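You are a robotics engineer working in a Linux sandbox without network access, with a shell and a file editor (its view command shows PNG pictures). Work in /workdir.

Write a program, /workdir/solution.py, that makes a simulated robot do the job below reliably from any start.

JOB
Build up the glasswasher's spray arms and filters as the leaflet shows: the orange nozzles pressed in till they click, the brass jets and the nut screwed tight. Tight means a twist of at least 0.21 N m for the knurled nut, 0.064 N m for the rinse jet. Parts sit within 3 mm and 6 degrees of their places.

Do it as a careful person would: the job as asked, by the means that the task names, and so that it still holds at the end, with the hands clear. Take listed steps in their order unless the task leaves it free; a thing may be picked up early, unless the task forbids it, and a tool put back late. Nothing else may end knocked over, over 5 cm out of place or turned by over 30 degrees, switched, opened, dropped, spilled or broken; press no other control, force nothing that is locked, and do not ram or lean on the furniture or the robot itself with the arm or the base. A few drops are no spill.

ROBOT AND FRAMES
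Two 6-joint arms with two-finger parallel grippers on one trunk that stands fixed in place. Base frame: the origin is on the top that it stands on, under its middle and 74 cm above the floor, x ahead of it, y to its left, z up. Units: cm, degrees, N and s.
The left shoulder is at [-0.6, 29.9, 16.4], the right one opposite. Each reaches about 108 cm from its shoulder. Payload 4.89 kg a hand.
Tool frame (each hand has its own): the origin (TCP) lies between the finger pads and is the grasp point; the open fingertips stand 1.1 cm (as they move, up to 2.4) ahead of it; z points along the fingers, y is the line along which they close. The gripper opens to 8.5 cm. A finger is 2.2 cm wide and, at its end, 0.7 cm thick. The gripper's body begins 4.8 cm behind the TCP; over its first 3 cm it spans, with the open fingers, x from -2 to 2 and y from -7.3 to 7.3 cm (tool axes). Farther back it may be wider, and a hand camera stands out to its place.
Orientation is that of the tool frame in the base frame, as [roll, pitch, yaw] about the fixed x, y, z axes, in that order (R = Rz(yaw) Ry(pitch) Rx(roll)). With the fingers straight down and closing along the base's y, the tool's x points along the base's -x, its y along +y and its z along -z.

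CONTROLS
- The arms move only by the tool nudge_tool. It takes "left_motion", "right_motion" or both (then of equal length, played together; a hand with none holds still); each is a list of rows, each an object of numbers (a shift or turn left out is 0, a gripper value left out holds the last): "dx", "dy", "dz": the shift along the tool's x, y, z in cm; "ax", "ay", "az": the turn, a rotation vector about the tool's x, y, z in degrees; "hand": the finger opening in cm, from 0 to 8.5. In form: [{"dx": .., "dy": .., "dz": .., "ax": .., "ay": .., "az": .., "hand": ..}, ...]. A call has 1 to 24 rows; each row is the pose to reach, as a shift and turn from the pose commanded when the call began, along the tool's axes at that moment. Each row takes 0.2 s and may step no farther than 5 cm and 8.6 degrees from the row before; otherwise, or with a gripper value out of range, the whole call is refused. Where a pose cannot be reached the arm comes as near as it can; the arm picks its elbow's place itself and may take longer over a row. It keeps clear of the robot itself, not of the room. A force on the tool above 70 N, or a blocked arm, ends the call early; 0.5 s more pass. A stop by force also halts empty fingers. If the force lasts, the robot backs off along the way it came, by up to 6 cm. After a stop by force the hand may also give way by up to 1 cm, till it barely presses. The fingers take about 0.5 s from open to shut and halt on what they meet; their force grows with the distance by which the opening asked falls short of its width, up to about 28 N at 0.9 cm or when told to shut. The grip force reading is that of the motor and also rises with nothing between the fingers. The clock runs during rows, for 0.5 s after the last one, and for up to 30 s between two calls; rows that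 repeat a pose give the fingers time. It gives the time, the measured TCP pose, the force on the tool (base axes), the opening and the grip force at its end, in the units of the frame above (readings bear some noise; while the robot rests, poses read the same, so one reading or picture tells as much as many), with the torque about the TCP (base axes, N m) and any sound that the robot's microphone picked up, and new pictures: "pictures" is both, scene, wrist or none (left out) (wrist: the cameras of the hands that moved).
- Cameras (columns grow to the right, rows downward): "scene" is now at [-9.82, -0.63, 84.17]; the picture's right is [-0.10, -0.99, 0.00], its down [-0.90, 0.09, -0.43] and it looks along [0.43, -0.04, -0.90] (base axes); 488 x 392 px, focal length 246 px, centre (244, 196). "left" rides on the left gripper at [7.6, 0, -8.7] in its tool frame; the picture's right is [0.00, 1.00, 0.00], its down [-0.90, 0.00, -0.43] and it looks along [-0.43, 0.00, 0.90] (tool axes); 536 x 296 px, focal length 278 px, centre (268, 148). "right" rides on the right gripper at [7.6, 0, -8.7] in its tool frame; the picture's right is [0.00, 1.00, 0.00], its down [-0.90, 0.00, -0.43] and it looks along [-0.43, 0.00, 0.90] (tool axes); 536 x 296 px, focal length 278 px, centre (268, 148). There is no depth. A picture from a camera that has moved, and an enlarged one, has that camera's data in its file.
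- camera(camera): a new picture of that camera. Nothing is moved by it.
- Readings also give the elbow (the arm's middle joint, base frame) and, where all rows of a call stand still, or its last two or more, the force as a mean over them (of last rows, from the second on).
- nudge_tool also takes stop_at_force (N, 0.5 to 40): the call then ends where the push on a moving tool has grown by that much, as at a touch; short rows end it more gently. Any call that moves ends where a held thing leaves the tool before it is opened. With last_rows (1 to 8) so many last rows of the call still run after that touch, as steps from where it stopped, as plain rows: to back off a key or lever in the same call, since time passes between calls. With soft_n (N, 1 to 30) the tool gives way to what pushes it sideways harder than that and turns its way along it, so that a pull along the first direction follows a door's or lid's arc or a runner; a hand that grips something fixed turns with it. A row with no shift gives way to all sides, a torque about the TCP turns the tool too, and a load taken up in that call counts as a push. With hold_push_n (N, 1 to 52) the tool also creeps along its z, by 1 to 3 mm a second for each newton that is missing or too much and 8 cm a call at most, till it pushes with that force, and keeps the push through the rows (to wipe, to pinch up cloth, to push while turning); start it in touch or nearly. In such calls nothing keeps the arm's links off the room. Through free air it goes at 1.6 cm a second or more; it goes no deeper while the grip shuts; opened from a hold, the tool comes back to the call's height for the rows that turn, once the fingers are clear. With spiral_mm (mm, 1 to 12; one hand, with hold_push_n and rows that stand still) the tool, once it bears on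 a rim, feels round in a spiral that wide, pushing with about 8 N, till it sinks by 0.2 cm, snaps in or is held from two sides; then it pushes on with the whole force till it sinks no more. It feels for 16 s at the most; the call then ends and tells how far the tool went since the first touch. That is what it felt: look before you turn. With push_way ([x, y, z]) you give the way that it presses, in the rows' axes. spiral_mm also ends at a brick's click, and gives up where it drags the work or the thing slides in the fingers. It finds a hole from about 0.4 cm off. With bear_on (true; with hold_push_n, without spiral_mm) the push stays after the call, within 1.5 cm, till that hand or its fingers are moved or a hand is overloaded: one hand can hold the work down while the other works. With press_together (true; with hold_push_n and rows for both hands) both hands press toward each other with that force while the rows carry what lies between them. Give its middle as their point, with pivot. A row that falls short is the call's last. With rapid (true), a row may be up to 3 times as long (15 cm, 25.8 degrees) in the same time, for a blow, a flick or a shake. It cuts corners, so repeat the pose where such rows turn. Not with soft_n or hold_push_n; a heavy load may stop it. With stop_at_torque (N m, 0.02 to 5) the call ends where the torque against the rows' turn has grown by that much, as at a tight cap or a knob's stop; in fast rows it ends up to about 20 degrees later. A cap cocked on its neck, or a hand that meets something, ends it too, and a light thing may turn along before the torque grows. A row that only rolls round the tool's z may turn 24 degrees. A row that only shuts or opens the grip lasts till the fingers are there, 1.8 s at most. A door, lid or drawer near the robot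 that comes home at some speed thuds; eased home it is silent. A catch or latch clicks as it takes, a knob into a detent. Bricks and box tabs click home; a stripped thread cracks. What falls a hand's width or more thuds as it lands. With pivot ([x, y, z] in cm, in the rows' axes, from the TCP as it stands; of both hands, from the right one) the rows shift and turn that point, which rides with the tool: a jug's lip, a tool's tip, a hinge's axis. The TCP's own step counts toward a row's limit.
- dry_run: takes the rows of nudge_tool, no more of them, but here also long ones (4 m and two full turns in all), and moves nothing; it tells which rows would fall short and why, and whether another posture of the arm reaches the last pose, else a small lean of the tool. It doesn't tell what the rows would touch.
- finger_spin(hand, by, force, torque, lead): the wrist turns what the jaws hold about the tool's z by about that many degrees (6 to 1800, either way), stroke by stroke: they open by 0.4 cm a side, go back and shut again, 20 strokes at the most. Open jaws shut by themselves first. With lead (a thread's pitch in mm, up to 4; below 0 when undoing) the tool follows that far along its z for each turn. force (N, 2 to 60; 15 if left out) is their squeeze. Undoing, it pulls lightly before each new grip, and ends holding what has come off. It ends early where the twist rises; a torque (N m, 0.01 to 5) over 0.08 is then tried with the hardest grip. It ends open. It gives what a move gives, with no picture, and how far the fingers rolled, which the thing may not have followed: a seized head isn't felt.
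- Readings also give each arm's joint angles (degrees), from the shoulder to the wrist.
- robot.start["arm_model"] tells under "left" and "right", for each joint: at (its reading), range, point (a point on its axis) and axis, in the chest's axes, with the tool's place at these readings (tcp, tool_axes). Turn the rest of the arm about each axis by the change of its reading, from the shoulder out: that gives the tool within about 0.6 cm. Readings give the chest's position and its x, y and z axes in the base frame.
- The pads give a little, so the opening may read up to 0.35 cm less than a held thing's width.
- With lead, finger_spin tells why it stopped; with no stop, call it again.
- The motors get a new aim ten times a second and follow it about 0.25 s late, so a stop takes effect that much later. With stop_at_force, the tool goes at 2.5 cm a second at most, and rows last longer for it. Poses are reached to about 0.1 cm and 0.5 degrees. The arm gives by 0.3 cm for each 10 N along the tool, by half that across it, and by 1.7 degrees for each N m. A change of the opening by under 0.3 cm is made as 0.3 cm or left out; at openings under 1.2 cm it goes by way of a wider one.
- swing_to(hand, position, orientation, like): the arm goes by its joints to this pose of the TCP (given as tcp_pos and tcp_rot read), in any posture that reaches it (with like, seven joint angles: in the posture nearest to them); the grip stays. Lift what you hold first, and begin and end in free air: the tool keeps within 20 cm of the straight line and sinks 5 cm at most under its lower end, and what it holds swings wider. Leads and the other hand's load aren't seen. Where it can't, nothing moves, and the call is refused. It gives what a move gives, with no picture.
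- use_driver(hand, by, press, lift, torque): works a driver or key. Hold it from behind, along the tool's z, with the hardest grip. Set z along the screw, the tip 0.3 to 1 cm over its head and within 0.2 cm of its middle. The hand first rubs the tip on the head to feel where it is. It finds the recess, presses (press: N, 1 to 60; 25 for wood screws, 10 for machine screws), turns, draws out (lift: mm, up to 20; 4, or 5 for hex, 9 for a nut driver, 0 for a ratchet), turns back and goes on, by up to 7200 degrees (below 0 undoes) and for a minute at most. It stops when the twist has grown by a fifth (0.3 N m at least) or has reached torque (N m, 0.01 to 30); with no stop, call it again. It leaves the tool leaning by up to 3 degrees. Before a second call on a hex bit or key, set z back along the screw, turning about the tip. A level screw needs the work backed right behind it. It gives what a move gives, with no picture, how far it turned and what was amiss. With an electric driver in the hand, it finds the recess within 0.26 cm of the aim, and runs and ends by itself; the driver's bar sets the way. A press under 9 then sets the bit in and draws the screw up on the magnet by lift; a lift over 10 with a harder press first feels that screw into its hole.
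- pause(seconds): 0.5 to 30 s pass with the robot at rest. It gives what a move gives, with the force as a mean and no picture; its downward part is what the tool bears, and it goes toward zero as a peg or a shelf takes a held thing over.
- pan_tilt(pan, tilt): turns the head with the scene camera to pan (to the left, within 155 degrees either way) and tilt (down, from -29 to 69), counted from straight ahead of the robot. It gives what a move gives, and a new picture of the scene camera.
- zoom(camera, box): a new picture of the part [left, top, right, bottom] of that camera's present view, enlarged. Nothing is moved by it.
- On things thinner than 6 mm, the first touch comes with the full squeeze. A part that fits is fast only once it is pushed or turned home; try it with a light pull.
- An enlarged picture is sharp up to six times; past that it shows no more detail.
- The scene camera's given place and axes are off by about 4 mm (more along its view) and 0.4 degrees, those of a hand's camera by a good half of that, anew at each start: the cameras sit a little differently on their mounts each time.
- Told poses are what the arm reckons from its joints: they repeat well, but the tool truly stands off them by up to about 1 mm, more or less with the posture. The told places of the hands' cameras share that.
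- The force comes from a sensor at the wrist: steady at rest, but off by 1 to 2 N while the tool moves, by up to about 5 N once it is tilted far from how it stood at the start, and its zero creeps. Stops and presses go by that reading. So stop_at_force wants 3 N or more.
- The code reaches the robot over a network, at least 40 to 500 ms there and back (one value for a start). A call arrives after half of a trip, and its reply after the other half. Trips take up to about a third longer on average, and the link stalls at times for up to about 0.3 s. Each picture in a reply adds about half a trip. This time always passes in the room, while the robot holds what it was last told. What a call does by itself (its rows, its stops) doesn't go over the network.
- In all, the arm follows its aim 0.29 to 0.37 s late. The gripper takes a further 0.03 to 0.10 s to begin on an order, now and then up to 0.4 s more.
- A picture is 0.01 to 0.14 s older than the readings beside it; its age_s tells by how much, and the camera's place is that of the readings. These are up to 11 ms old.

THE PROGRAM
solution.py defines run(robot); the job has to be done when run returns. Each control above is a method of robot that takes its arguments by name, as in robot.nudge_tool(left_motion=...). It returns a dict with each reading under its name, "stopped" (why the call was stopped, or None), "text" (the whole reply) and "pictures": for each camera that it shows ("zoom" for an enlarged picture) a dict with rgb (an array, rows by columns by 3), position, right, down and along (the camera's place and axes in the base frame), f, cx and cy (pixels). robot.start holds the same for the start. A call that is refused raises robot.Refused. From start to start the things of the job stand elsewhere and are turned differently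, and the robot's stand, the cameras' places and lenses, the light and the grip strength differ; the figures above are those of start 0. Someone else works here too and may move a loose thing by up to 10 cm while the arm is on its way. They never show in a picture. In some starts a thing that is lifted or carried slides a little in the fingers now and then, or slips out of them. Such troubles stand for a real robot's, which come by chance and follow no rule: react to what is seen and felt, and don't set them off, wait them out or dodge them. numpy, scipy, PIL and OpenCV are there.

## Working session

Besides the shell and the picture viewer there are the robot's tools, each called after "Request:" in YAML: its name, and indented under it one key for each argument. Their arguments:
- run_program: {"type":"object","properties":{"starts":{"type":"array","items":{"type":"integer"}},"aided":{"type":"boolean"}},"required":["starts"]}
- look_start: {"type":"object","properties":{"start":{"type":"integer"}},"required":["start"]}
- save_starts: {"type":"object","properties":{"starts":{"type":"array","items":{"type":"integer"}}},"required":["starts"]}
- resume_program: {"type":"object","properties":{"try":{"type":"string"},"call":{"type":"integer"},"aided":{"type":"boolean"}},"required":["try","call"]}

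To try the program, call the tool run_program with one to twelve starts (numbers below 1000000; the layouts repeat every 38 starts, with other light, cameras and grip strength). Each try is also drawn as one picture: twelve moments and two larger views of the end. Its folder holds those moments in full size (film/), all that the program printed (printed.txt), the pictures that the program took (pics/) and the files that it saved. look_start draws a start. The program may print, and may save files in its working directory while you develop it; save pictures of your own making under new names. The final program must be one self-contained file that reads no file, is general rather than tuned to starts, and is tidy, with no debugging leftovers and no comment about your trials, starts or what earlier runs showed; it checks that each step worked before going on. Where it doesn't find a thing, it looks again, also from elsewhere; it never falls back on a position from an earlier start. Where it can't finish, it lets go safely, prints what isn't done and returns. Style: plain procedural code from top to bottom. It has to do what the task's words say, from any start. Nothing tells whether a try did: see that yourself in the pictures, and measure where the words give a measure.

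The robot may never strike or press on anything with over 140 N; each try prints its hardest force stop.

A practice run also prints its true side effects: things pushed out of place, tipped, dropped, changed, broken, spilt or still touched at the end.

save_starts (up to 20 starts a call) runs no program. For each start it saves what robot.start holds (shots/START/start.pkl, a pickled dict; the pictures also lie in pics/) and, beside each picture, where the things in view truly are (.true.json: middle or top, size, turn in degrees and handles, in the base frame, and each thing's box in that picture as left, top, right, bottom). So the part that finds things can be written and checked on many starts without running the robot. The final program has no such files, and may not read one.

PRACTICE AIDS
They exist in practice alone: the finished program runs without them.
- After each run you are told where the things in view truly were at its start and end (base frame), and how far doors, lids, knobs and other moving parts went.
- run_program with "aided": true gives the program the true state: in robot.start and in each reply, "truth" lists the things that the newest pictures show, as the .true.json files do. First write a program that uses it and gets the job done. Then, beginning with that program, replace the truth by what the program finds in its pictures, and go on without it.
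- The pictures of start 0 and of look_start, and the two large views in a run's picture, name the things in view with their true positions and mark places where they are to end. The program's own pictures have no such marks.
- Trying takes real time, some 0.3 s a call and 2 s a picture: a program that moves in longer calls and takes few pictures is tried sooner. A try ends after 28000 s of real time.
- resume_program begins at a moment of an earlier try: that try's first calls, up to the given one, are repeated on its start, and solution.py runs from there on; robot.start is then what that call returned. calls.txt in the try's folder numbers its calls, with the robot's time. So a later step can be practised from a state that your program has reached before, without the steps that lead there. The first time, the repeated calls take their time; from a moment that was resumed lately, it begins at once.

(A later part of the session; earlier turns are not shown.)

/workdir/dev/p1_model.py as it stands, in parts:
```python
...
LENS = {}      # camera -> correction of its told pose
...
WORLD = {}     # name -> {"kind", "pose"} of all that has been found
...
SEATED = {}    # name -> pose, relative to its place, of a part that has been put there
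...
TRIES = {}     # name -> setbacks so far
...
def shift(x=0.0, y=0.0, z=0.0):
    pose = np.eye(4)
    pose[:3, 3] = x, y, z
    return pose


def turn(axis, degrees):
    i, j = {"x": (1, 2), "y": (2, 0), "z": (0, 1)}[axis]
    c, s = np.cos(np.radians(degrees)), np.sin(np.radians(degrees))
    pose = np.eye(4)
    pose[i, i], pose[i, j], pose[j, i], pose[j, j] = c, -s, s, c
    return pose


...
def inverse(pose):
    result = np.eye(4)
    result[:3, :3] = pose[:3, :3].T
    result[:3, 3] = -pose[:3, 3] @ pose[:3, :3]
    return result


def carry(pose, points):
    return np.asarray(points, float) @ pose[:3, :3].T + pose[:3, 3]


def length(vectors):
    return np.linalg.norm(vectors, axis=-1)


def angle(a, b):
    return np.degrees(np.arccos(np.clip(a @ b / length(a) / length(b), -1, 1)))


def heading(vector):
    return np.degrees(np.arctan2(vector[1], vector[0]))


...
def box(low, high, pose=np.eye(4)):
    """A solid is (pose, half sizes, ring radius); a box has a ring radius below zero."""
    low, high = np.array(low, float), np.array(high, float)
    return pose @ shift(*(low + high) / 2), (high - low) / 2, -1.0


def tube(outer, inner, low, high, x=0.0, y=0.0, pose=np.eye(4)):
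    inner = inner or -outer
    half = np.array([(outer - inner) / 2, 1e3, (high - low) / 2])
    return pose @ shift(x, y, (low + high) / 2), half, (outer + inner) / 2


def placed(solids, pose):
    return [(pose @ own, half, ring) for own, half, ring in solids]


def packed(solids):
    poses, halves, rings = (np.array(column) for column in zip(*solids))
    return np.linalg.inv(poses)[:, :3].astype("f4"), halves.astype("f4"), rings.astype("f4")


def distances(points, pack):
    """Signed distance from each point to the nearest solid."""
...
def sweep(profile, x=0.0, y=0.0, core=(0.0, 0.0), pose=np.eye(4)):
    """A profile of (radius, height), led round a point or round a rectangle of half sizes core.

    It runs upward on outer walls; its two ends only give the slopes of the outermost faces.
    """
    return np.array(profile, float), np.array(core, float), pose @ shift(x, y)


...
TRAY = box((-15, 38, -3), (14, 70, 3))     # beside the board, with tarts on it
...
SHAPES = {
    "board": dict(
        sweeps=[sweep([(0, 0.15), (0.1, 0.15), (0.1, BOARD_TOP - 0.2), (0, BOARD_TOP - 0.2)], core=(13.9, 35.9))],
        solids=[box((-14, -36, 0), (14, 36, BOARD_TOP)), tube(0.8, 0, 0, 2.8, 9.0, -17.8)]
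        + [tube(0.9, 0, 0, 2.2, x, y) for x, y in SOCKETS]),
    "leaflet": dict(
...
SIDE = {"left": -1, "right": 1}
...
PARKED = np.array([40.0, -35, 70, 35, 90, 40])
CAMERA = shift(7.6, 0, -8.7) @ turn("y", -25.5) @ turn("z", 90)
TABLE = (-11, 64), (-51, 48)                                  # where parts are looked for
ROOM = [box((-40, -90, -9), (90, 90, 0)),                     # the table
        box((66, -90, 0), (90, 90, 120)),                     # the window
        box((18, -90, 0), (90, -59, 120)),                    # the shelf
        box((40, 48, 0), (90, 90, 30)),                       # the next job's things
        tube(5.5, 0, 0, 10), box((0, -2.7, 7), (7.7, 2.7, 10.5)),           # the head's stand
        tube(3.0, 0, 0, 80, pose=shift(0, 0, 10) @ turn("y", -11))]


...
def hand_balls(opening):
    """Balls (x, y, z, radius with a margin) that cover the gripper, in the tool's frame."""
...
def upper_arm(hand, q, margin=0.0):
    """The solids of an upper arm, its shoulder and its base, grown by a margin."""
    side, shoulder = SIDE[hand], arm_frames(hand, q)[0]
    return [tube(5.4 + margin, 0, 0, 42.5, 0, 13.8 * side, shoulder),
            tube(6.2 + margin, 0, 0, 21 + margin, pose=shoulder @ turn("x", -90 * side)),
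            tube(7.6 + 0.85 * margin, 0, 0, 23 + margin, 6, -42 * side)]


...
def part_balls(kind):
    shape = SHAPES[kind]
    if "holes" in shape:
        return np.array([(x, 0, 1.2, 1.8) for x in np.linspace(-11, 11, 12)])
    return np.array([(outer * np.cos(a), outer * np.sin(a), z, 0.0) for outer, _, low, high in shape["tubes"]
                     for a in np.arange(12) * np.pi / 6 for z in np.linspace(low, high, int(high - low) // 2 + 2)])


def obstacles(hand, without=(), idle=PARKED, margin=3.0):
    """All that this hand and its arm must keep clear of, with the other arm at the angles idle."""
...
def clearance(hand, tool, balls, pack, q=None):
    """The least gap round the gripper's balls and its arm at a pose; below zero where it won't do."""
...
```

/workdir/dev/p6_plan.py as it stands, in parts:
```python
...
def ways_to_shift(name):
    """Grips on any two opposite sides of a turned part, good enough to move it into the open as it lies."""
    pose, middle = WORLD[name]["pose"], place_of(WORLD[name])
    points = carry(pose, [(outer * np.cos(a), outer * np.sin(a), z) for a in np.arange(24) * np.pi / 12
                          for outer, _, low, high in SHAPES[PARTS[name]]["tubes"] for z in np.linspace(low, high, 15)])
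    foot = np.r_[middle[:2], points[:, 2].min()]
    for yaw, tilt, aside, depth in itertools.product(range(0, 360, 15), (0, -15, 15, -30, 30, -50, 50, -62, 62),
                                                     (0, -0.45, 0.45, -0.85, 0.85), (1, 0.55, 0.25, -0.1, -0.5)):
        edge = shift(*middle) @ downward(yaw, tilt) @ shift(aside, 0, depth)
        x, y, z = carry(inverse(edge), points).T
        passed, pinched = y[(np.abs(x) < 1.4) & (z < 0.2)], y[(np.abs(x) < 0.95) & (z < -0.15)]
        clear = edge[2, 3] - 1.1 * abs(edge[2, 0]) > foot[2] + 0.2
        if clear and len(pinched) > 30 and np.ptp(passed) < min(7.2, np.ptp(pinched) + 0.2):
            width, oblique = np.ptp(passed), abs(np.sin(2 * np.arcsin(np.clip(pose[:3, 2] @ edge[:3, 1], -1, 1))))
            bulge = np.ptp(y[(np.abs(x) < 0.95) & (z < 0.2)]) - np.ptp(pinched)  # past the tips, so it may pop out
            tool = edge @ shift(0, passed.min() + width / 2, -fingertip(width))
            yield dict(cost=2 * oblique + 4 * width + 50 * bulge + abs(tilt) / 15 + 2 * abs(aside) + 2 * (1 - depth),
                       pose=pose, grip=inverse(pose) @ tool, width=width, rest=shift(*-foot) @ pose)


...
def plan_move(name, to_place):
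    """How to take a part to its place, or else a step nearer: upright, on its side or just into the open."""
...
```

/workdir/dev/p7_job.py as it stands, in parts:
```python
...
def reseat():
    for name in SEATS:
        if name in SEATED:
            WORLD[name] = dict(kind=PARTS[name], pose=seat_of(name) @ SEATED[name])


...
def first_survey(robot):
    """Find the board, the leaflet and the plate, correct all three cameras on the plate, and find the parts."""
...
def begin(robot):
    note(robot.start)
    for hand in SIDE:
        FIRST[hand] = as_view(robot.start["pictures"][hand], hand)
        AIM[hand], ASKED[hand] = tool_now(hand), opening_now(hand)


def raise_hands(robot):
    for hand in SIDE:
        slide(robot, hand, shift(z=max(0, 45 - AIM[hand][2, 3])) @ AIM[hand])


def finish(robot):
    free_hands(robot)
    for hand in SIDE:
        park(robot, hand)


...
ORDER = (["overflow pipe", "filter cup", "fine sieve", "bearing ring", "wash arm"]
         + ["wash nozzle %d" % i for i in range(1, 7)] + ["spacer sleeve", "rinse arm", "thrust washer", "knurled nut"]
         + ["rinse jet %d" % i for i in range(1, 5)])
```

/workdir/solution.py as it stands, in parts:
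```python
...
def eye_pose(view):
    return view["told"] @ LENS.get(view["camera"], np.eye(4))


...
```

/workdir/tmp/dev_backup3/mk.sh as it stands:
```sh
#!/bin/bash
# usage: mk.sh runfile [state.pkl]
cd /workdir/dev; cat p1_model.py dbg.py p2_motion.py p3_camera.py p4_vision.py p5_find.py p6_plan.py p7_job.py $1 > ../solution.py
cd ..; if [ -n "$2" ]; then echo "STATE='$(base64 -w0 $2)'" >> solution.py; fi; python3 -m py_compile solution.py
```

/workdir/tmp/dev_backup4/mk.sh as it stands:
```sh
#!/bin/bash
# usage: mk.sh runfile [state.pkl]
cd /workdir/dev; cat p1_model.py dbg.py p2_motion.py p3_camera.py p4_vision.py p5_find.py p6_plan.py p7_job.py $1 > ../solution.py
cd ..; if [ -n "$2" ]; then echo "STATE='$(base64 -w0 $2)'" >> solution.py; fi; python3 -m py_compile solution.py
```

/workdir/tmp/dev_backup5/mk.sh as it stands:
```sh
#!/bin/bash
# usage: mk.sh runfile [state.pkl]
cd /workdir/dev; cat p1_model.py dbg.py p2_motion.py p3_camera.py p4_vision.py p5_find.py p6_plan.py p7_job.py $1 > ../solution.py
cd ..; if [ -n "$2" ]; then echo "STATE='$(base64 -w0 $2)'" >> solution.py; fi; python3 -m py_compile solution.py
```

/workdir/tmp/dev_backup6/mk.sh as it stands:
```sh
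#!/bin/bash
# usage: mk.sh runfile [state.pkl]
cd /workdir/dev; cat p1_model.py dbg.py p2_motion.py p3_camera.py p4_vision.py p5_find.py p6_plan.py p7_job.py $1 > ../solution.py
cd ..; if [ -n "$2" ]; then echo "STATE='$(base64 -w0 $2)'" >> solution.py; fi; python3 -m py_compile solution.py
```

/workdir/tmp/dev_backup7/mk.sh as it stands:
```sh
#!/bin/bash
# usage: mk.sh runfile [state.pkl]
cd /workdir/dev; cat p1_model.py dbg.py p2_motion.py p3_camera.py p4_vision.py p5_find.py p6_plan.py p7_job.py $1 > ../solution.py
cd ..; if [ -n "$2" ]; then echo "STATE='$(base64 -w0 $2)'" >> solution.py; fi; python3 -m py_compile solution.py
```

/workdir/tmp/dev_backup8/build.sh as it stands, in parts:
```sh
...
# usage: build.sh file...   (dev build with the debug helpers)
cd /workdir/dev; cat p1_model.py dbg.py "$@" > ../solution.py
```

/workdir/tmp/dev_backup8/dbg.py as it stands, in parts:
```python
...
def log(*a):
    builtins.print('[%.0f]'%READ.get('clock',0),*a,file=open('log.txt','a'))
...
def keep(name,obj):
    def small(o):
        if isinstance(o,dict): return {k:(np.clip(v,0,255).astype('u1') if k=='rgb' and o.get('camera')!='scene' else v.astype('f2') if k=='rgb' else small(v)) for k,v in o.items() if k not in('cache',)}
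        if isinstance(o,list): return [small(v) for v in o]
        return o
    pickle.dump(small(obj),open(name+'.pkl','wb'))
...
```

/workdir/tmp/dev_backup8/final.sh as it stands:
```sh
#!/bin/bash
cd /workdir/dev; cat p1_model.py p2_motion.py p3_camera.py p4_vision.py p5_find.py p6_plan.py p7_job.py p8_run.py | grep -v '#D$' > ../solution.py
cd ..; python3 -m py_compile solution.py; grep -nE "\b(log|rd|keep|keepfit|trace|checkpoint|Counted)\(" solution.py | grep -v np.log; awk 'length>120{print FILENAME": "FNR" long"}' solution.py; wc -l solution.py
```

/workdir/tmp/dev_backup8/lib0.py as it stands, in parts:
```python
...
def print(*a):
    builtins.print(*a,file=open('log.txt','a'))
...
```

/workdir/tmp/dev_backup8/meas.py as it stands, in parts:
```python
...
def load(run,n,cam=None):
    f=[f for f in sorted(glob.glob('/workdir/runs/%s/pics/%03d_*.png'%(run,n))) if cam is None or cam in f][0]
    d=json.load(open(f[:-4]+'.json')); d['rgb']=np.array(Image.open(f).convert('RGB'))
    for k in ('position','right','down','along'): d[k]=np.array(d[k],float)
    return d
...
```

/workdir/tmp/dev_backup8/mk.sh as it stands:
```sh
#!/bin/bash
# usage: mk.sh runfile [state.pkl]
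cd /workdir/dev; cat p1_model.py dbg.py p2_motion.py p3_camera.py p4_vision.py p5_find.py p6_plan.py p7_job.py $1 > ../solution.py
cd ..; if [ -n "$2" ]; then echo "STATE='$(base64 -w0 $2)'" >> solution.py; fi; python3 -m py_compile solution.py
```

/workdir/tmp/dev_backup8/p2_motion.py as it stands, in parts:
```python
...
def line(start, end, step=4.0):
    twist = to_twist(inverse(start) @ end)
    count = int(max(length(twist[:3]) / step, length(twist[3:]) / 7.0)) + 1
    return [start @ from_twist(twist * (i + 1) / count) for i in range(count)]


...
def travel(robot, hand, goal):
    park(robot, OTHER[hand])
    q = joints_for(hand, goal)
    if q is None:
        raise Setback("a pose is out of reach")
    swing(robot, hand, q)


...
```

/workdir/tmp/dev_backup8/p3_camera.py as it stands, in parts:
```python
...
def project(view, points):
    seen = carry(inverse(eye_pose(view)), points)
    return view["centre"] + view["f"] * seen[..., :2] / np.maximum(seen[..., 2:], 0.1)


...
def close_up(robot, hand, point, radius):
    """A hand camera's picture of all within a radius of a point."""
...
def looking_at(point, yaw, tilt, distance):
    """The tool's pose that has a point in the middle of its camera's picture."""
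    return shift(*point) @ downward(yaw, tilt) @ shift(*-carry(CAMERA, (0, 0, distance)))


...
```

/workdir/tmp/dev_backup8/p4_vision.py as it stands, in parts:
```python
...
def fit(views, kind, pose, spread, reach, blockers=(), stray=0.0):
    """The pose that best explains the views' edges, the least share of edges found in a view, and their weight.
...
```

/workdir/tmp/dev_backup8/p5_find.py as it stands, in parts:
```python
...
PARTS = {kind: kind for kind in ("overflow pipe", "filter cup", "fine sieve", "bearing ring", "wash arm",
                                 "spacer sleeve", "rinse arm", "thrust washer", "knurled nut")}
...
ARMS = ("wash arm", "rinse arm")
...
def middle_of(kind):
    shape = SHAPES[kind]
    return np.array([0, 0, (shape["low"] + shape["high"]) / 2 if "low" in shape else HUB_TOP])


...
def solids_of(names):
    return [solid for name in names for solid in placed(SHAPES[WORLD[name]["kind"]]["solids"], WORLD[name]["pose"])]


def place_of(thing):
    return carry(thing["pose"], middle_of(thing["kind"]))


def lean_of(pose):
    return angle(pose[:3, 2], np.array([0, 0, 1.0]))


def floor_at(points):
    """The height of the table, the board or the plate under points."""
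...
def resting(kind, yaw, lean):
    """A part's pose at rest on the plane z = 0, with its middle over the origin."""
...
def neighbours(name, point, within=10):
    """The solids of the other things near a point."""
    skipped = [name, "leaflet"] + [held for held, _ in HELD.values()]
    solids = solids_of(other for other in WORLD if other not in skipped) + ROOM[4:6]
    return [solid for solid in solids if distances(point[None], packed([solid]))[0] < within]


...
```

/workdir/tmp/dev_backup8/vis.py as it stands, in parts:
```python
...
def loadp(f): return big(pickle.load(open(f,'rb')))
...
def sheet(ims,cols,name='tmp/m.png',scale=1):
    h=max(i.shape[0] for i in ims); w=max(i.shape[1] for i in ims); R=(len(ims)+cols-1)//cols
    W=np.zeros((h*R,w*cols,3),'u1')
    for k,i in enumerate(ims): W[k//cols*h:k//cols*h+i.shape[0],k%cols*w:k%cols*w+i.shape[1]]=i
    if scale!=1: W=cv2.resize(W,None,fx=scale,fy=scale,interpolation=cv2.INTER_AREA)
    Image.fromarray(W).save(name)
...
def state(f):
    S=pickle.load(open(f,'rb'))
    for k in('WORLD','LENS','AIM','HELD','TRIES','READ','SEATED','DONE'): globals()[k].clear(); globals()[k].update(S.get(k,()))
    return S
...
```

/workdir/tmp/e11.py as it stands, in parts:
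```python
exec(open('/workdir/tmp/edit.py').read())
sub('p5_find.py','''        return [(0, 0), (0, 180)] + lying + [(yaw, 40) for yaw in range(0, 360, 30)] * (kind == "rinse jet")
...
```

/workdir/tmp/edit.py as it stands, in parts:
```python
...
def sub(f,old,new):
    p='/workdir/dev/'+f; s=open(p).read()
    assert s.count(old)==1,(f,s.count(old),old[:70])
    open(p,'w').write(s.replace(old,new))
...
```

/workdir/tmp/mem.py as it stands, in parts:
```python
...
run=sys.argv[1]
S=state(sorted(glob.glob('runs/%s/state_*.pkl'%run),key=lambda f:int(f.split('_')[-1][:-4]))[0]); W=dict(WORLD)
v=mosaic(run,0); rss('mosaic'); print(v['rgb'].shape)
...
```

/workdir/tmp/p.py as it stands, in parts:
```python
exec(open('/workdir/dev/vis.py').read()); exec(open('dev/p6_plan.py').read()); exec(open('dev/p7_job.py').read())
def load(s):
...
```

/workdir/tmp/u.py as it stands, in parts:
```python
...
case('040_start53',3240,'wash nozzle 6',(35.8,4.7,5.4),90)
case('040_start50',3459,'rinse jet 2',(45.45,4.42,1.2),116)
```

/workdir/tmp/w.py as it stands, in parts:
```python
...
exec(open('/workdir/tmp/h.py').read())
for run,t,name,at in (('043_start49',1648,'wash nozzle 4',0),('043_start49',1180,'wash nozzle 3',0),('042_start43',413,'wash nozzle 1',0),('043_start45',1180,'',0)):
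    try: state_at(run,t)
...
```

```bash
cd /workdir; cat > dev/t13.py <<'E'


def run(robot):
    begin(robot); raise_hands(robot); first_survey(robot)
    views = []
    for point in ((2, 0, 5), (2, 0, 14)):
      for hand in SIDE:
        opts = []
        for tilt in (-60, -45, -30, -10, 20, 45):
            for yaw in range(0, 360, 15):
                tool = looking_at(np.array(point, float), yaw, tilt, 27)
                if clearance(hand, tool, hand_balls(8.5), obstacles(hand)) > 1.5:
                    opts.append((tool, (tool @ CAMERA)[:3, 3] - point))
        chosen = []
        for tool, ray in sorted(opts, key=lambda o: o[1][2]):
            if all(angle(ray, r) > 35 for _, r in chosen): chosen.append((tool, ray))
        for tool, ray in chosen[:4 if point[2] < 10 else 2]:
            try: travel(robot, hand, tool)
            except Setback as e: log(e); continue
            views.append(close_up(robot, hand, np.array(point, float), 10))
    keep("stand", dict(views=views, lens=LENS))
    finish(robot)
E
dev/mk.sh t13.py
```

```text
(no output)
```

Request:
run_program:
  starts: [38]
  aided: true

```text
start 38: the program ran to its end; ended at 310 s after 97 calls; force stops 0; side effects: none; picture: runs/049_start38/film.png
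truly, at the start (base frame, cm): sump plate middle [30.9, 2.5, 8.9], turned -90.0 degrees; overflow pipe middle [41.7, -17.8, 5.7], turned -95.0 degrees; bearing ring middle [27.7, -29.2, 1.7], turned -12.0 degrees; wash arm middle [27.6, 20.1, 2.4], turned 179.0 degrees; spacer sleeve middle [37.0, -37.4, 1.1], turned -79.0 degrees; rinse arm middle [40.1, 31.5, 2.2], turned 5.0 degrees; thrust washer middle [53.2, -29.4, 0.5], turned 111.0 degrees; knurled nut middle [16.9, -18.7, 2.2], turned 53.0 degrees; spray arm leaflet middle [56.4, 1.0, 13.3], turned -90.0 degrees; blue parts board middle [30.5, 1.0, 1.4], turned -90.0 degrees
truly, at the end (base frame, cm): sump plate middle [30.9, 2.5, 8.9], turned -90.0 degrees; filter cup middle [19.6, -36.6, 2.6], turned 87.0 degrees; fine sieve middle [26.0, -40.0, 2.1], turned 5.0 degrees; overflow pipe middle [41.7, -17.8, 5.7], turned -95.0 degrees; bearing ring middle [27.7, -29.2, 1.7], turned -12.0 degrees; wash arm middle [27.6, 20.1, 2.4], turned 179.0 degrees; spacer sleeve middle [37.0, -37.4, 1.1], turned -79.0 degrees; rinse arm middle [40.1, 31.5, 2.2], turned 5.0 degrees; thrust washer middle [53.2, -29.4, 0.5], turned 111.0 degrees; knurled nut middle [16.9, -18.7, 2.2], turned 53.0 degrees; wash nozzle middle [15.3, -3.0, 0.8], turned 36.0 degrees; wash nozzle middle [19.4, 26.7, 2.0], turned 1.0 degrees; wash nozzle middle [9.6, 3.2, 0.8], turned 7.0 degrees; wash nozzle middle [9.7, -5.1, 0.8], turned 81.0 degrees; wash nozzle middle [10.2, 15.8, 0.8], turned -56.0 degrees; wash nozzle middle [15.3, -27.0, 1.2], turned 67.0 degrees
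```

```bash
cd /workdir; cp tmp/final_v4.py solution.py; cat > tmp/x.py <<'E'
__name__='x'
exec(open('/workdir/tmp/h.py').read())
D=loadp('runs/049_start38/stand.pkl'); LENS.update(D['lens']); ims=[]
for v in D['views']:
    print(rd(eye_pose(v)[:3,3],1),v['f']); ims.append((255*(v['rgb']/255)**.6).astype('u1'))
sheet(ims,3)
E
python tmp/x.py
```

```text
[20.5, -18.0, 14.2] 404.4
[24.3, 13.1, 14.2] 406.0
[-16.2, 18.1, 14.3] 405.6
[20.9, -4.9, 24.3] 405.2
[-20.3, -13.0, 14.1] 405.6
[20.2, -18.4, 14.2] 406.6
[24.3, 12.8, 14.1] 405.0
[-7.8, -16.9, 24.2] 405.6
[20.4, -18.2, 23.2] 405.0
[27.9, 0.1, 23.2] 405.4
[-20.3, -13.0, 23.2] 406.0
[-4.7, -24.9, 23.2] 405.0
```

View /workdir/tmp/m.png

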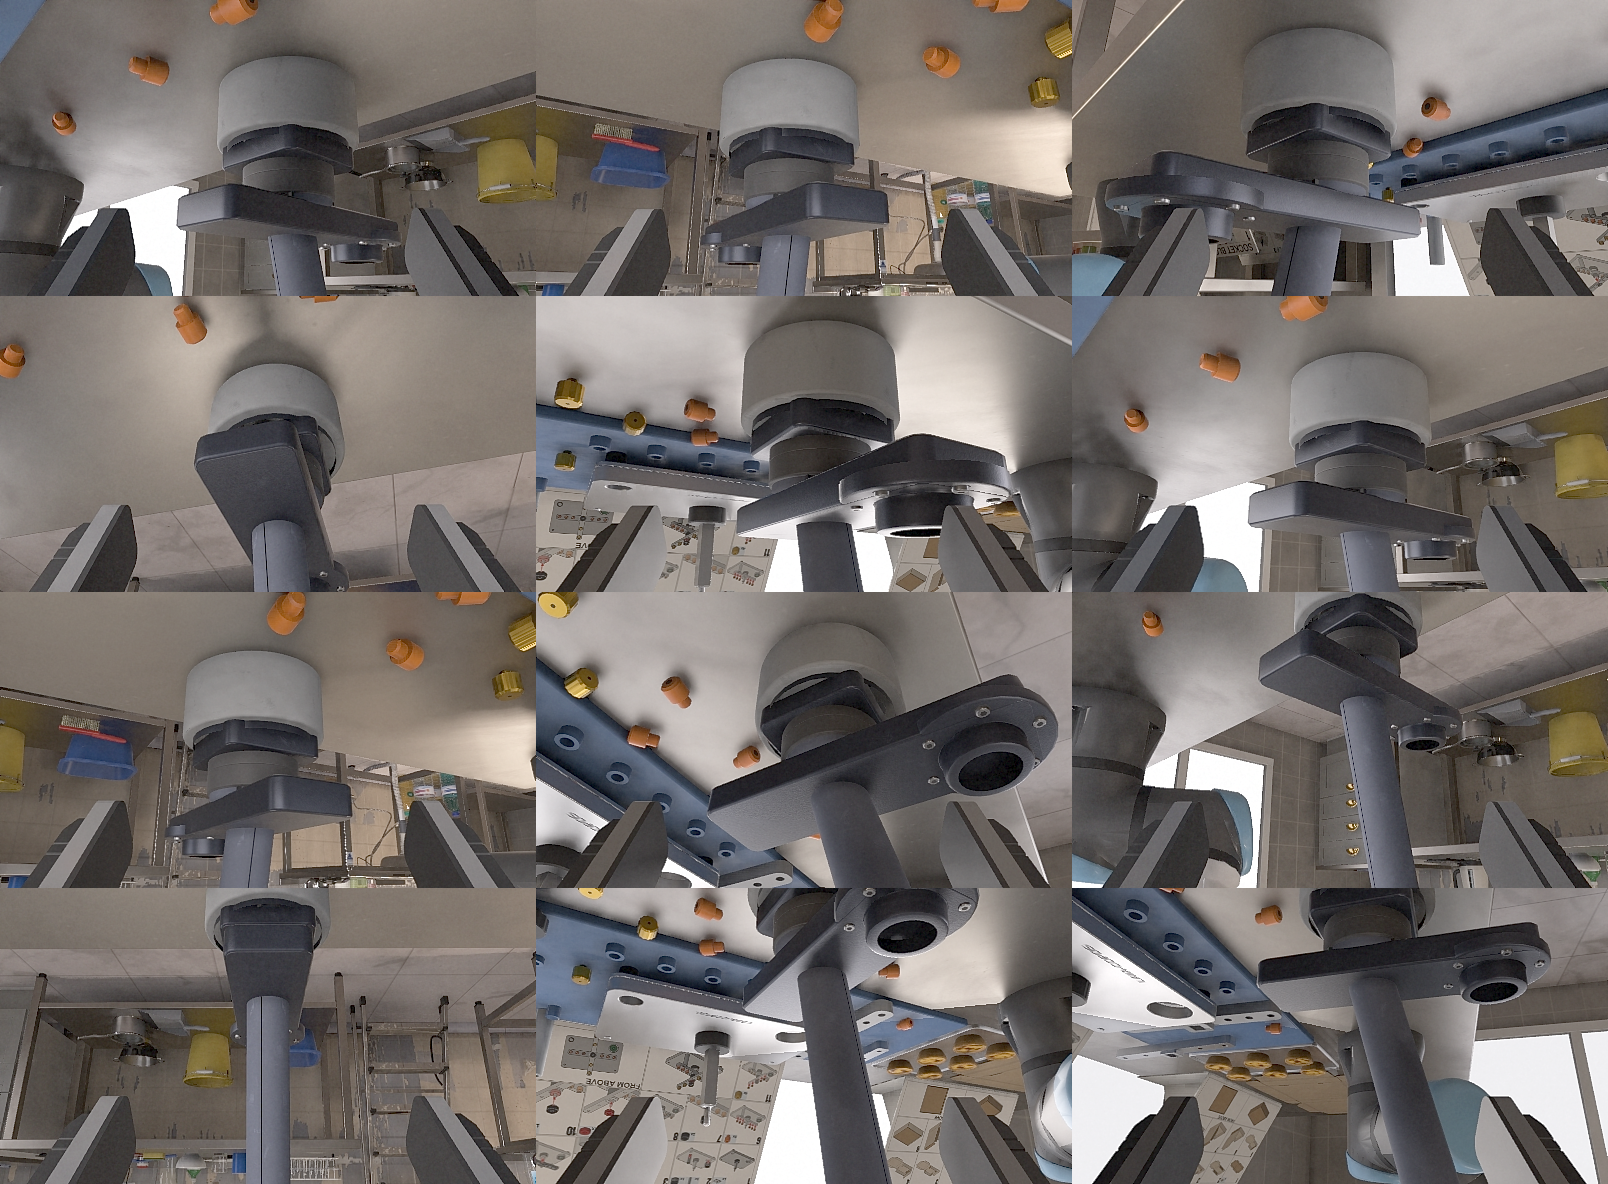

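```bash
cd /workdir; cat > tmp/x.py <<'E'
__name__='x'
exec(open('/workdir/tmp/h.py').read())
D=loadp('runs/049_start38/stand.pkl'); LENS.update(D['lens']); V=D['views']
def shape(r,h):
    SHAPES['foot']=dict(sweeps=[sweep([(0,0),(r,0),(r,h),(0,h)])],solids=[tube(r,0,0,h)])
best=[]
for r in np.arange(3.9,5.0,.1):
    for h in (4.2,4.5,4.8,5.1):
        shape(r,h); p,m,w=fit(V[:8],'foot',np.eye(4),[.2,.2,0,0,0,0],0); best.append((round(w,1),round(r,2),h,rd(p[:3,3]),rd(m)))
print(sorted(best)[-5:])
E
python tmp/x.py
cat > tmp/x2.py <<'E'
__name__='x'
exec(open('/workdir/tmp/h.py').read())
D=loadp('runs/049_start38/stand.pkl'); LENS.update(D['lens']); V=D['views']
def wire(im,v,s,k,col):
    pose,half,ring=s
    if ring<0:
        C=np.array(list(itertools.product((-1,1),repeat=3)))*half; P=project(v,carry(pose,C))
        for i in range(8):
            for j in range(i):
                if bin(i^j).count('1')==1: cv2.line(im,tuple(np.rint(P[i]*k).astype(int).tolist()),tuple(np.rint(P[j]*k).astype(int).tolist()),col,1,cv2.LINE_AA)
    else:
        a=np.linspace(0,2*np.pi,60); r=ring+half[0]
        for z in (-half[2],half[2]):
            P=project(v,carry(pose,np.c_[r*np.cos(a),r*np.sin(a),0*a+z])); cv2.polylines(im,[np.rint(P*k).astype('i4')],False,col,1,cv2.LINE_AA)
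S=eval(sys.argv[1] if len(sys.argv)>1 else open('tmp/stand.txt').read())
ims=[]
for i in (0,1,4,7,9,11):
    v=V[i]; k=1.5; im=cv2.resize((255*(v['rgb']/255)**.6).astype('u1'),None,fx=k,fy=k,interpolation=cv2.INTER_CUBIC)
    for s,c in zip(S,itertools.cycle([(0,255,0),(255,0,255),(0,255,255),(255,255,0),(255,0,0)])): wire(im,v,s,k,c)
    ims.append(im)
sheet(ims,2)
E
echo "[tube(4.4,0,0,4.6), box((-3.2,-3.2,4.6),(3.2,3.2,6.2)), box((-9,-2.3,8.5),(7.5,2.3,10)), tube(3.8,0,8.5,10.8,-8.5,0), tube(1.5,0,0,20,pose=shift(0,0,10)@turn('y',-11))]" > tmp/stand.txt; python tmp/x2.py
```

```text
[(np.float64(34.2), np.float64(4.8), 4.8, [0.1, 0.09, -0.0], 0.28), (np.float64(49.2), np.float64(4.9), 4.2, [0.03, -0.01, 0.0], 0.44), (np.float64(54.3), np.float64(4.9), 5.1, [0.04, -0.01, -0.0], 0.43), (np.float64(82.4), np.float64(4.9), 4.8, [0.07, -0.01, -0.0], 0.51), (np.float64(86.4), np.float64(4.9), 4.5, [0.02, -0.04, 0.0], 0.51)]
```

View /workdir/tmp/m.png

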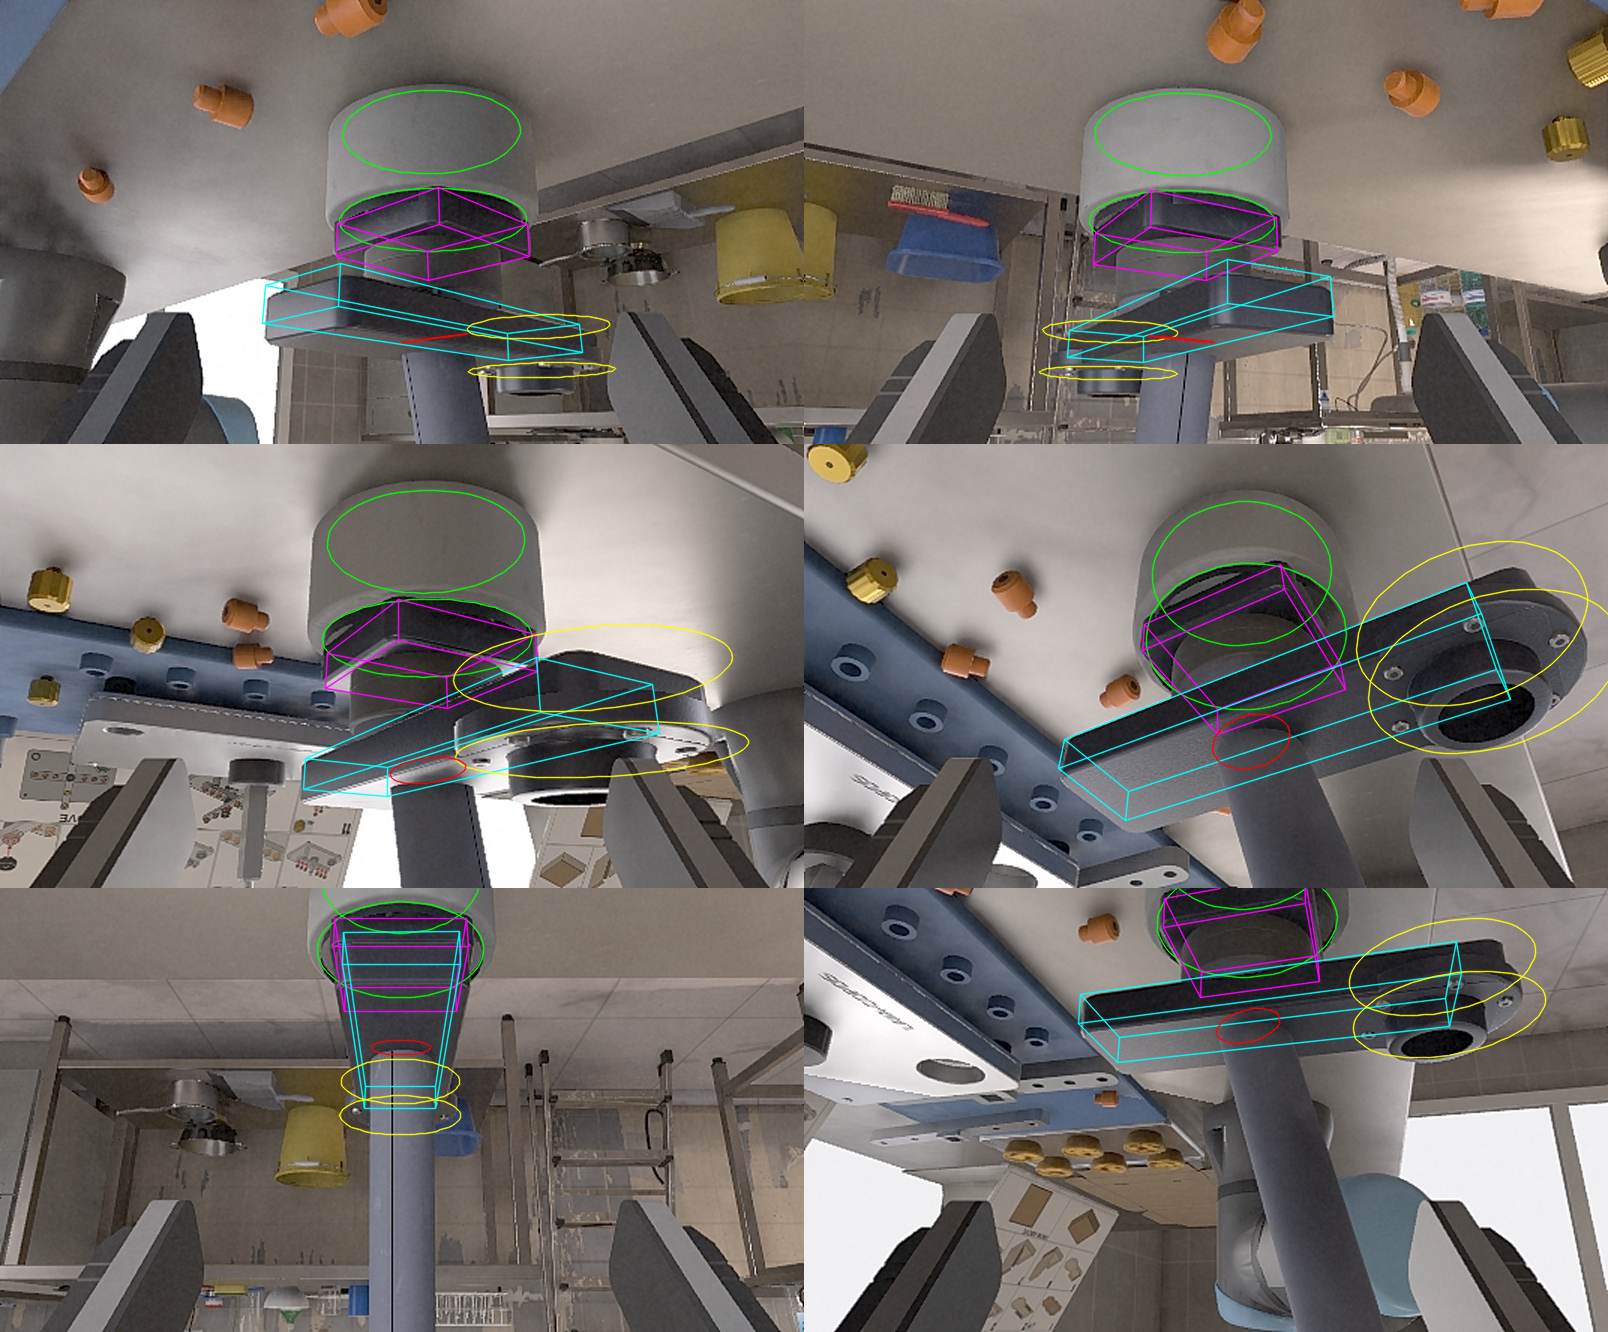

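```bash
cd /workdir; python - <<'E'
exec(open('/workdir/tmp/edit.py').read())
sub('p1_model.py','''TABLE = (-11, 64), (-51, 48)                                  # where parts are looked for
ROOM = [box((-40, -90, -9), (90, 90, 0)),                     # the table
        box((66, -90, 0), (90, 90, 120)),                     # the window
        box((18, -90, 0), (90, -59, 120)),                    # the shelf
        box((40, 48, 0), (90, 90, 30)),                       # the next job's things
        tube(5.5, 0, 0, 10), box((0, -2.7, 7), (7.7, 2.7, 10.5)),           # the head's stand
        tube(3.0, 0, 0, 80, pose=shift(0, 0, 10) @ turn("y", -11))]
''','''HEAD_STAND = [tube(5.05, 0, 0, 4.8), box((-3.3, -3.3, 0), (3.3, 3.3, 8.5)), box((-9, -2.6, 8.4), (7.7, 2.6, 10.6)),
              tube(3.7, 0, 8.4, 12.4, -8.5), tube(3.0, 0, 0, 80, pose=shift(0, 0, 10) @ turn("y", -11))]
TABLE = (-11, 64), (-51, 48)                  # where parts are looked for
ROOM = [box((-40, -90, -9), (90, 90, 0)),     # the table
        box((66, -90, 0), (90, 90, 120)),     # the window
        box((18, -90, 0), (90, -59, 120)),    # the shelf
        box((40, 48, 0), (90, 90, 30)),       # the next job's things
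        *HEAD_STAND]
''')
sub('p5_find.py','+ ROOM[4:6]','+ HEAD_STAND[:3]')
E
cat > tmp/mc.py <<'E'
__name__='x'
import sys; A=sys.argv[1:]; sys.argv=sys.argv[:1]
exec(open('/workdir/tmp/h.py').read())
rng=np.random.default_rng(int(A[0])); N=int(A[1]); out=[]
runs=['043_start45','043_start49','041_start44','042_start43','041_start55']
def scene(run,name):
    fs=sorted(glob.glob('runs/%s/state_*.pkl'%run),key=lambda f:int(f.split('_')[-1][:-4])); state(fs[0]); SEATED.clear(); TRIES.clear()
    for n in ORDER[:ORDER.index(name)]: SEATED[n]=shift()
    reseat()
    for n in list(WORLD):
        if n in PARTS and n not in SEATED and n not in ARMS: del WORLD[n]
def roll(name):
    kind=PARTS[name]; pack=packed([s for s in ROOM[1:]]+solids_of(WORLD)+placed([TRAY],WORLD['board']['pose'])+[upper_arm(h,PARKED)[2] for h in SIDE])
    while True:
        p=np.array([rng.uniform(8,45),rng.uniform(-35,25),0]); a=rng.uniform(0,360); d=carry(turn('z',a),(1,0,0)); yaw=a+90+180*rng.integers(2)
        def at(p,yaw): return shift(p[0],p[1],floor_at(p))@resting(kind,yaw,90)
        def gap(pose): return distances(carry(shift(z=.08)@pose,part_balls(kind)[:,:3]),pack).min()
        if gap(at(p,yaw))<0.05: continue
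        far=rng.exponential(14); hit=False
        for s in np.arange(0,far,.1):
            q=p+.1*d
            if floor_at(q)<floor_at(p)-.5: q=q+1.5*d
            if floor_at(q)>floor_at(p)+.5 or gap(at(q,yaw))<0: hit=True; break
            p=q
        if hit and rng.random()<.7:
            m=carry(at(p,yaw),middle_of(kind)); g=np.array([distances(np.array([m+e]),pack)[0]-distances(np.array([m-e]),pack)[0] for e in np.eye(3)*.1]); g[2]=0
            if length(g)>.02:
                g/=length(g); yaw=heading(g)+90+180*rng.integers(2)+rng.normal(0,8); p=p+.6*g
                for s in range(40):
                    if gap(at(p-.05*g,yaw))<0: break
                    p=p-.05*g
        if -11<p[0]<64 and -51<p[1]<48 and gap(at(p,yaw))>-.02: return at(p,yaw),hit
if len(A)<3:
  for i in range(N):
    name=('wash nozzle 4','rinse jet 2')[i%2]; run=runs[rng.integers(len(runs))]; scene(run,name); pose,hit=roll(name); WORLD[name]=dict(kind=PARTS[name],pose=pose)
    t=time.time(); m=plan_move(name,True)
    out.append(dict(run=run,name=name,pose=pose,hit=hit,cost=m['cost'] if m else None,t=time.time()-t)); pickle.dump(out,open('tmp/mc%s.pkl'%A[0],'wb'))
E
export OMP_NUM_THREADS=1; (timeout 560 python tmp/mc.py 1 300 & timeout 560 python tmp/mc.py 2 300; wait) 2>&1 | tail -5; python - <<'E'
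import pickle,numpy as np
R=pickle.load(open('/workdir/tmp/mc1.pkl','rb'))+pickle.load(open('/workdir/tmp/mc2.pkl','rb'))
print(len(R),sum(r['hit'] for r in R),sum(r['cost'] is None for r in R),np.mean([r['t'] for r in R]))
for r in R:
    if r['cost'] is None: print(r['run'],r['name'],r['pose'][:3,3].round(1),r['pose'][:2,2].round(1),r['hit'])
E
```

```text
190 86 19 5.794732824124788
041_start44 wash nozzle 4 [31.8 15.9  5.4] [-0.6  0.8] True
043_start49 rinse jet 2 [34.3  5.   5.5] [-0.9 -0.5] True
043_start45 rinse jet 2 [46.7 -8.8  0.9] [-0.1 -1. ] True
041_start44 rinse jet 2 [32.2  3.1  5.5] [ 0.2 -1. ] True
041_start44 rinse jet 2 [46.6 10.3  0.9] [-0.1 -1. ] True
043_start49 rinse jet 2 [13.8 39.   0.9] [0.8 0.6] True
042_start43 rinse jet 2 [36.2  2.5  5.5] [-0.4  0.9] True
041_start44 rinse jet 2 [31.  -0.3  5.5] [0.5 0.9] False
043_start45 rinse jet 2 [33.9 -9.1  5.5] [ 0.2 -1. ] False
041_start55 wash nozzle 4 [32.7 15.4  5.4] [ 0.9 -0.4] False
041_start55 rinse jet 2 [5.9 0.6 0.9] [-0.2  1. ] True
041_start44 rinse jet 2 [37.8  9.2  5.5] [-0.2 -1. ] False
042_start43 rinse jet 2 [29.7  8.   5.5] [ 0.7 -0.7] True
042_start43 wash nozzle 4 [31.4  9.8  5.4] [-0.3 -1. ] False
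042_start43 wash nozzle 4 [32.1  3.9  5.4] [-1.  0.] True
041_start55 wash nozzle 4 [32.9  2.   5.4] [0.7 0.7] True
041_start44 rinse jet 2 [34.5  8.9  5.5] [1.  0.2] True
041_start55 rinse jet 2 [43.8  2.8  2.1] [-0.5  0.8] True
043_start49 wash nozzle 4 [33.1 -2.1  5.4] [-0.9 -0.4] True
```

```bash
cd /workdir; python - <<'E'
import pickle
R=pickle.load(open('/workdir/tmp/mc1.pkl','rb'))+pickle.load(open('/workdir/tmp/mc2.pkl','rb'))
pickle.dump(R,open('/workdir/tmp/mcA.pkl','wb'))
E
cat > tmp/mc2.py <<'E'
import sys; B=sys.argv[1:]; sys.argv=['x','0','0','lib']
exec(open('/workdir/tmp/mc.py').read())
from collections import Counter
exec(open('tmp/q.py').read().split("exec(open('tmp/p.py').read())")[1].split("if __name__")[0])
R=[r for r in pickle.load(open('tmp/mcA.pkl','rb')) if r['cost'] is None]
for i,r in enumerate(R):
    if i%2!=int(B[0]): continue
    name=r['name']; scene(r['run'],name); WORLD[name]=dict(kind=PARTS[name],pose=r['pose']); t=time.time(); m=plan_move(name,True)
    P=inverse(WORLD['plate']['pose']); o='%2d %s at %s plate %s axis %s yaw %.0f'%(i,name.split()[1],rd(place_of(WORLD[name]),1),rd(carry(P,place_of(WORLD[name]))[:2],1),rd((P@r['pose'])[:2,2],1),heading(P[:3,0]))
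    if m: o+=' OK %s slant %.0f w %.1f cost %.1f z %s (%.0fs)'%(m['hand'],180-lean_of(m['pose']@m['grip']),m['width'],m['cost'],rd((m['pose']@m['grip'])[:3,2],1),time.time()-t)
    else:
        o+=' FAIL %.0fs'%(time.time()-t)
    print(o,flush=True)
E
python - <<'E'
exec(open('/workdir/tmp/edit.py').read())
sub('p6_plan.py','''    for yaw, tilt, aside, depth in itertools.product(range(0, 360, 15), (0, -15, 15, -30, 30, -50, 50, -62, 62),
                                                     (0, -0.45, 0.45, -0.85, 0.85), (1, 0.55, 0.25, -0.1, -0.5)):
''','''    tilts = {sign * tilt for tilt in (0, 15, 30, 42, 52, 62, 70, 77) for sign in (1, -1)}
    for yaw, tilt, aside, depth in itertools.product(range(0, 360, 15), tilts, (0, -0.45, 0.45, -0.85, 0.85),
                                                     (1, 0.55, 0.25, -0.1, -0.5)):
''')
E
export OMP_NUM_THREADS=1; (timeout 560 python tmp/mc2.py 0 & timeout 560 python tmp/mc2.py 1; wait) 2>&1 | sort -n
```

```text
 0 nozzle at [31.6, 16.1, 5.4] plate [-1.7, 10.1] axis [-0.6, 0.8] yaw 0 FAIL 10s
 1 jet at [33.9, 4.8, 5.5] plate [0.7, 3.7] axis [-0.9, -0.5] yaw 0 FAIL 14s
 2 jet at [46.6, -9.2, 0.9] plate [13.4, -5.2] axis [-0.1, -1.0] yaw -0 FAIL 15s
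 3 jet at [32.3, 2.7, 5.5] plate [-1.1, -3.3] axis [0.2, -1.0] yaw 0 FAIL 15s
 4 jet at [46.6, 9.8, 0.9] plate [13.2, 3.9] axis [-0.1, -1.0] yaw 0 FAIL 15s
 5 jet at [14.1, 39.3, 0.9] plate [-19.1, 38.2] axis [0.8, 0.6] yaw 0 FAIL 10s
 6 jet at [36.0, 2.9, 5.5] plate [2.7, 2.0] axis [-0.4, 0.9] yaw 0 FAIL 15s
 7 jet at [31.2, 0.1, 5.5] plate [-2.1, -5.9] axis [0.5, 0.9] yaw 0 FAIL 15s
 8 jet at [34.0, -9.5, 5.5] plate [0.7, -5.5] axis [0.2, -1.0] yaw -0 FAIL 15s
 9 nozzle at [32.9, 15.3, 5.4] plate [-0.3, 9.3] axis [0.9, -0.4] yaw 0 FAIL 10s
10 jet at [5.8, 1.1, 0.9] plate [-27.3, -5.0] axis [-0.2, 1.0] yaw 0 FAIL 15s
11 jet at [37.7, 8.7, 5.5] plate [4.4, 2.7] axis [-0.2, -1.0] yaw 0 FAIL 16s
12 jet at [30.0, 7.6, 5.5] plate [-3.3, 6.7] axis [0.7, -0.7] yaw 0 FAIL 15s
13 nozzle at [31.3, 9.6, 5.4] plate [-2.0, 8.6] axis [-0.3, -1.0] yaw 0 FAIL 11s
14 nozzle at [31.9, 3.9, 5.4] plate [-1.4, 3.0] axis [-1.0, 0.0] yaw 0 FAIL 11s
15 nozzle at [33.1, 2.1, 5.4] plate [-0.1, -3.8] axis [0.7, 0.7] yaw 0 FAIL 11s
16 jet at [34.9, 9.0, 5.5] plate [1.6, 3.0] axis [1.0, 0.2] yaw 0 FAIL 15s
17 jet at [43.5, 3.2, 2.1] plate [10.3, -2.8] axis [-0.6, 0.8] yaw 0 FAIL 15s
18 nozzle at [32.9, -2.2, 5.4] plate [-0.4, -3.3] axis [-0.9, -0.4] yaw 0 FAIL 11s
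```

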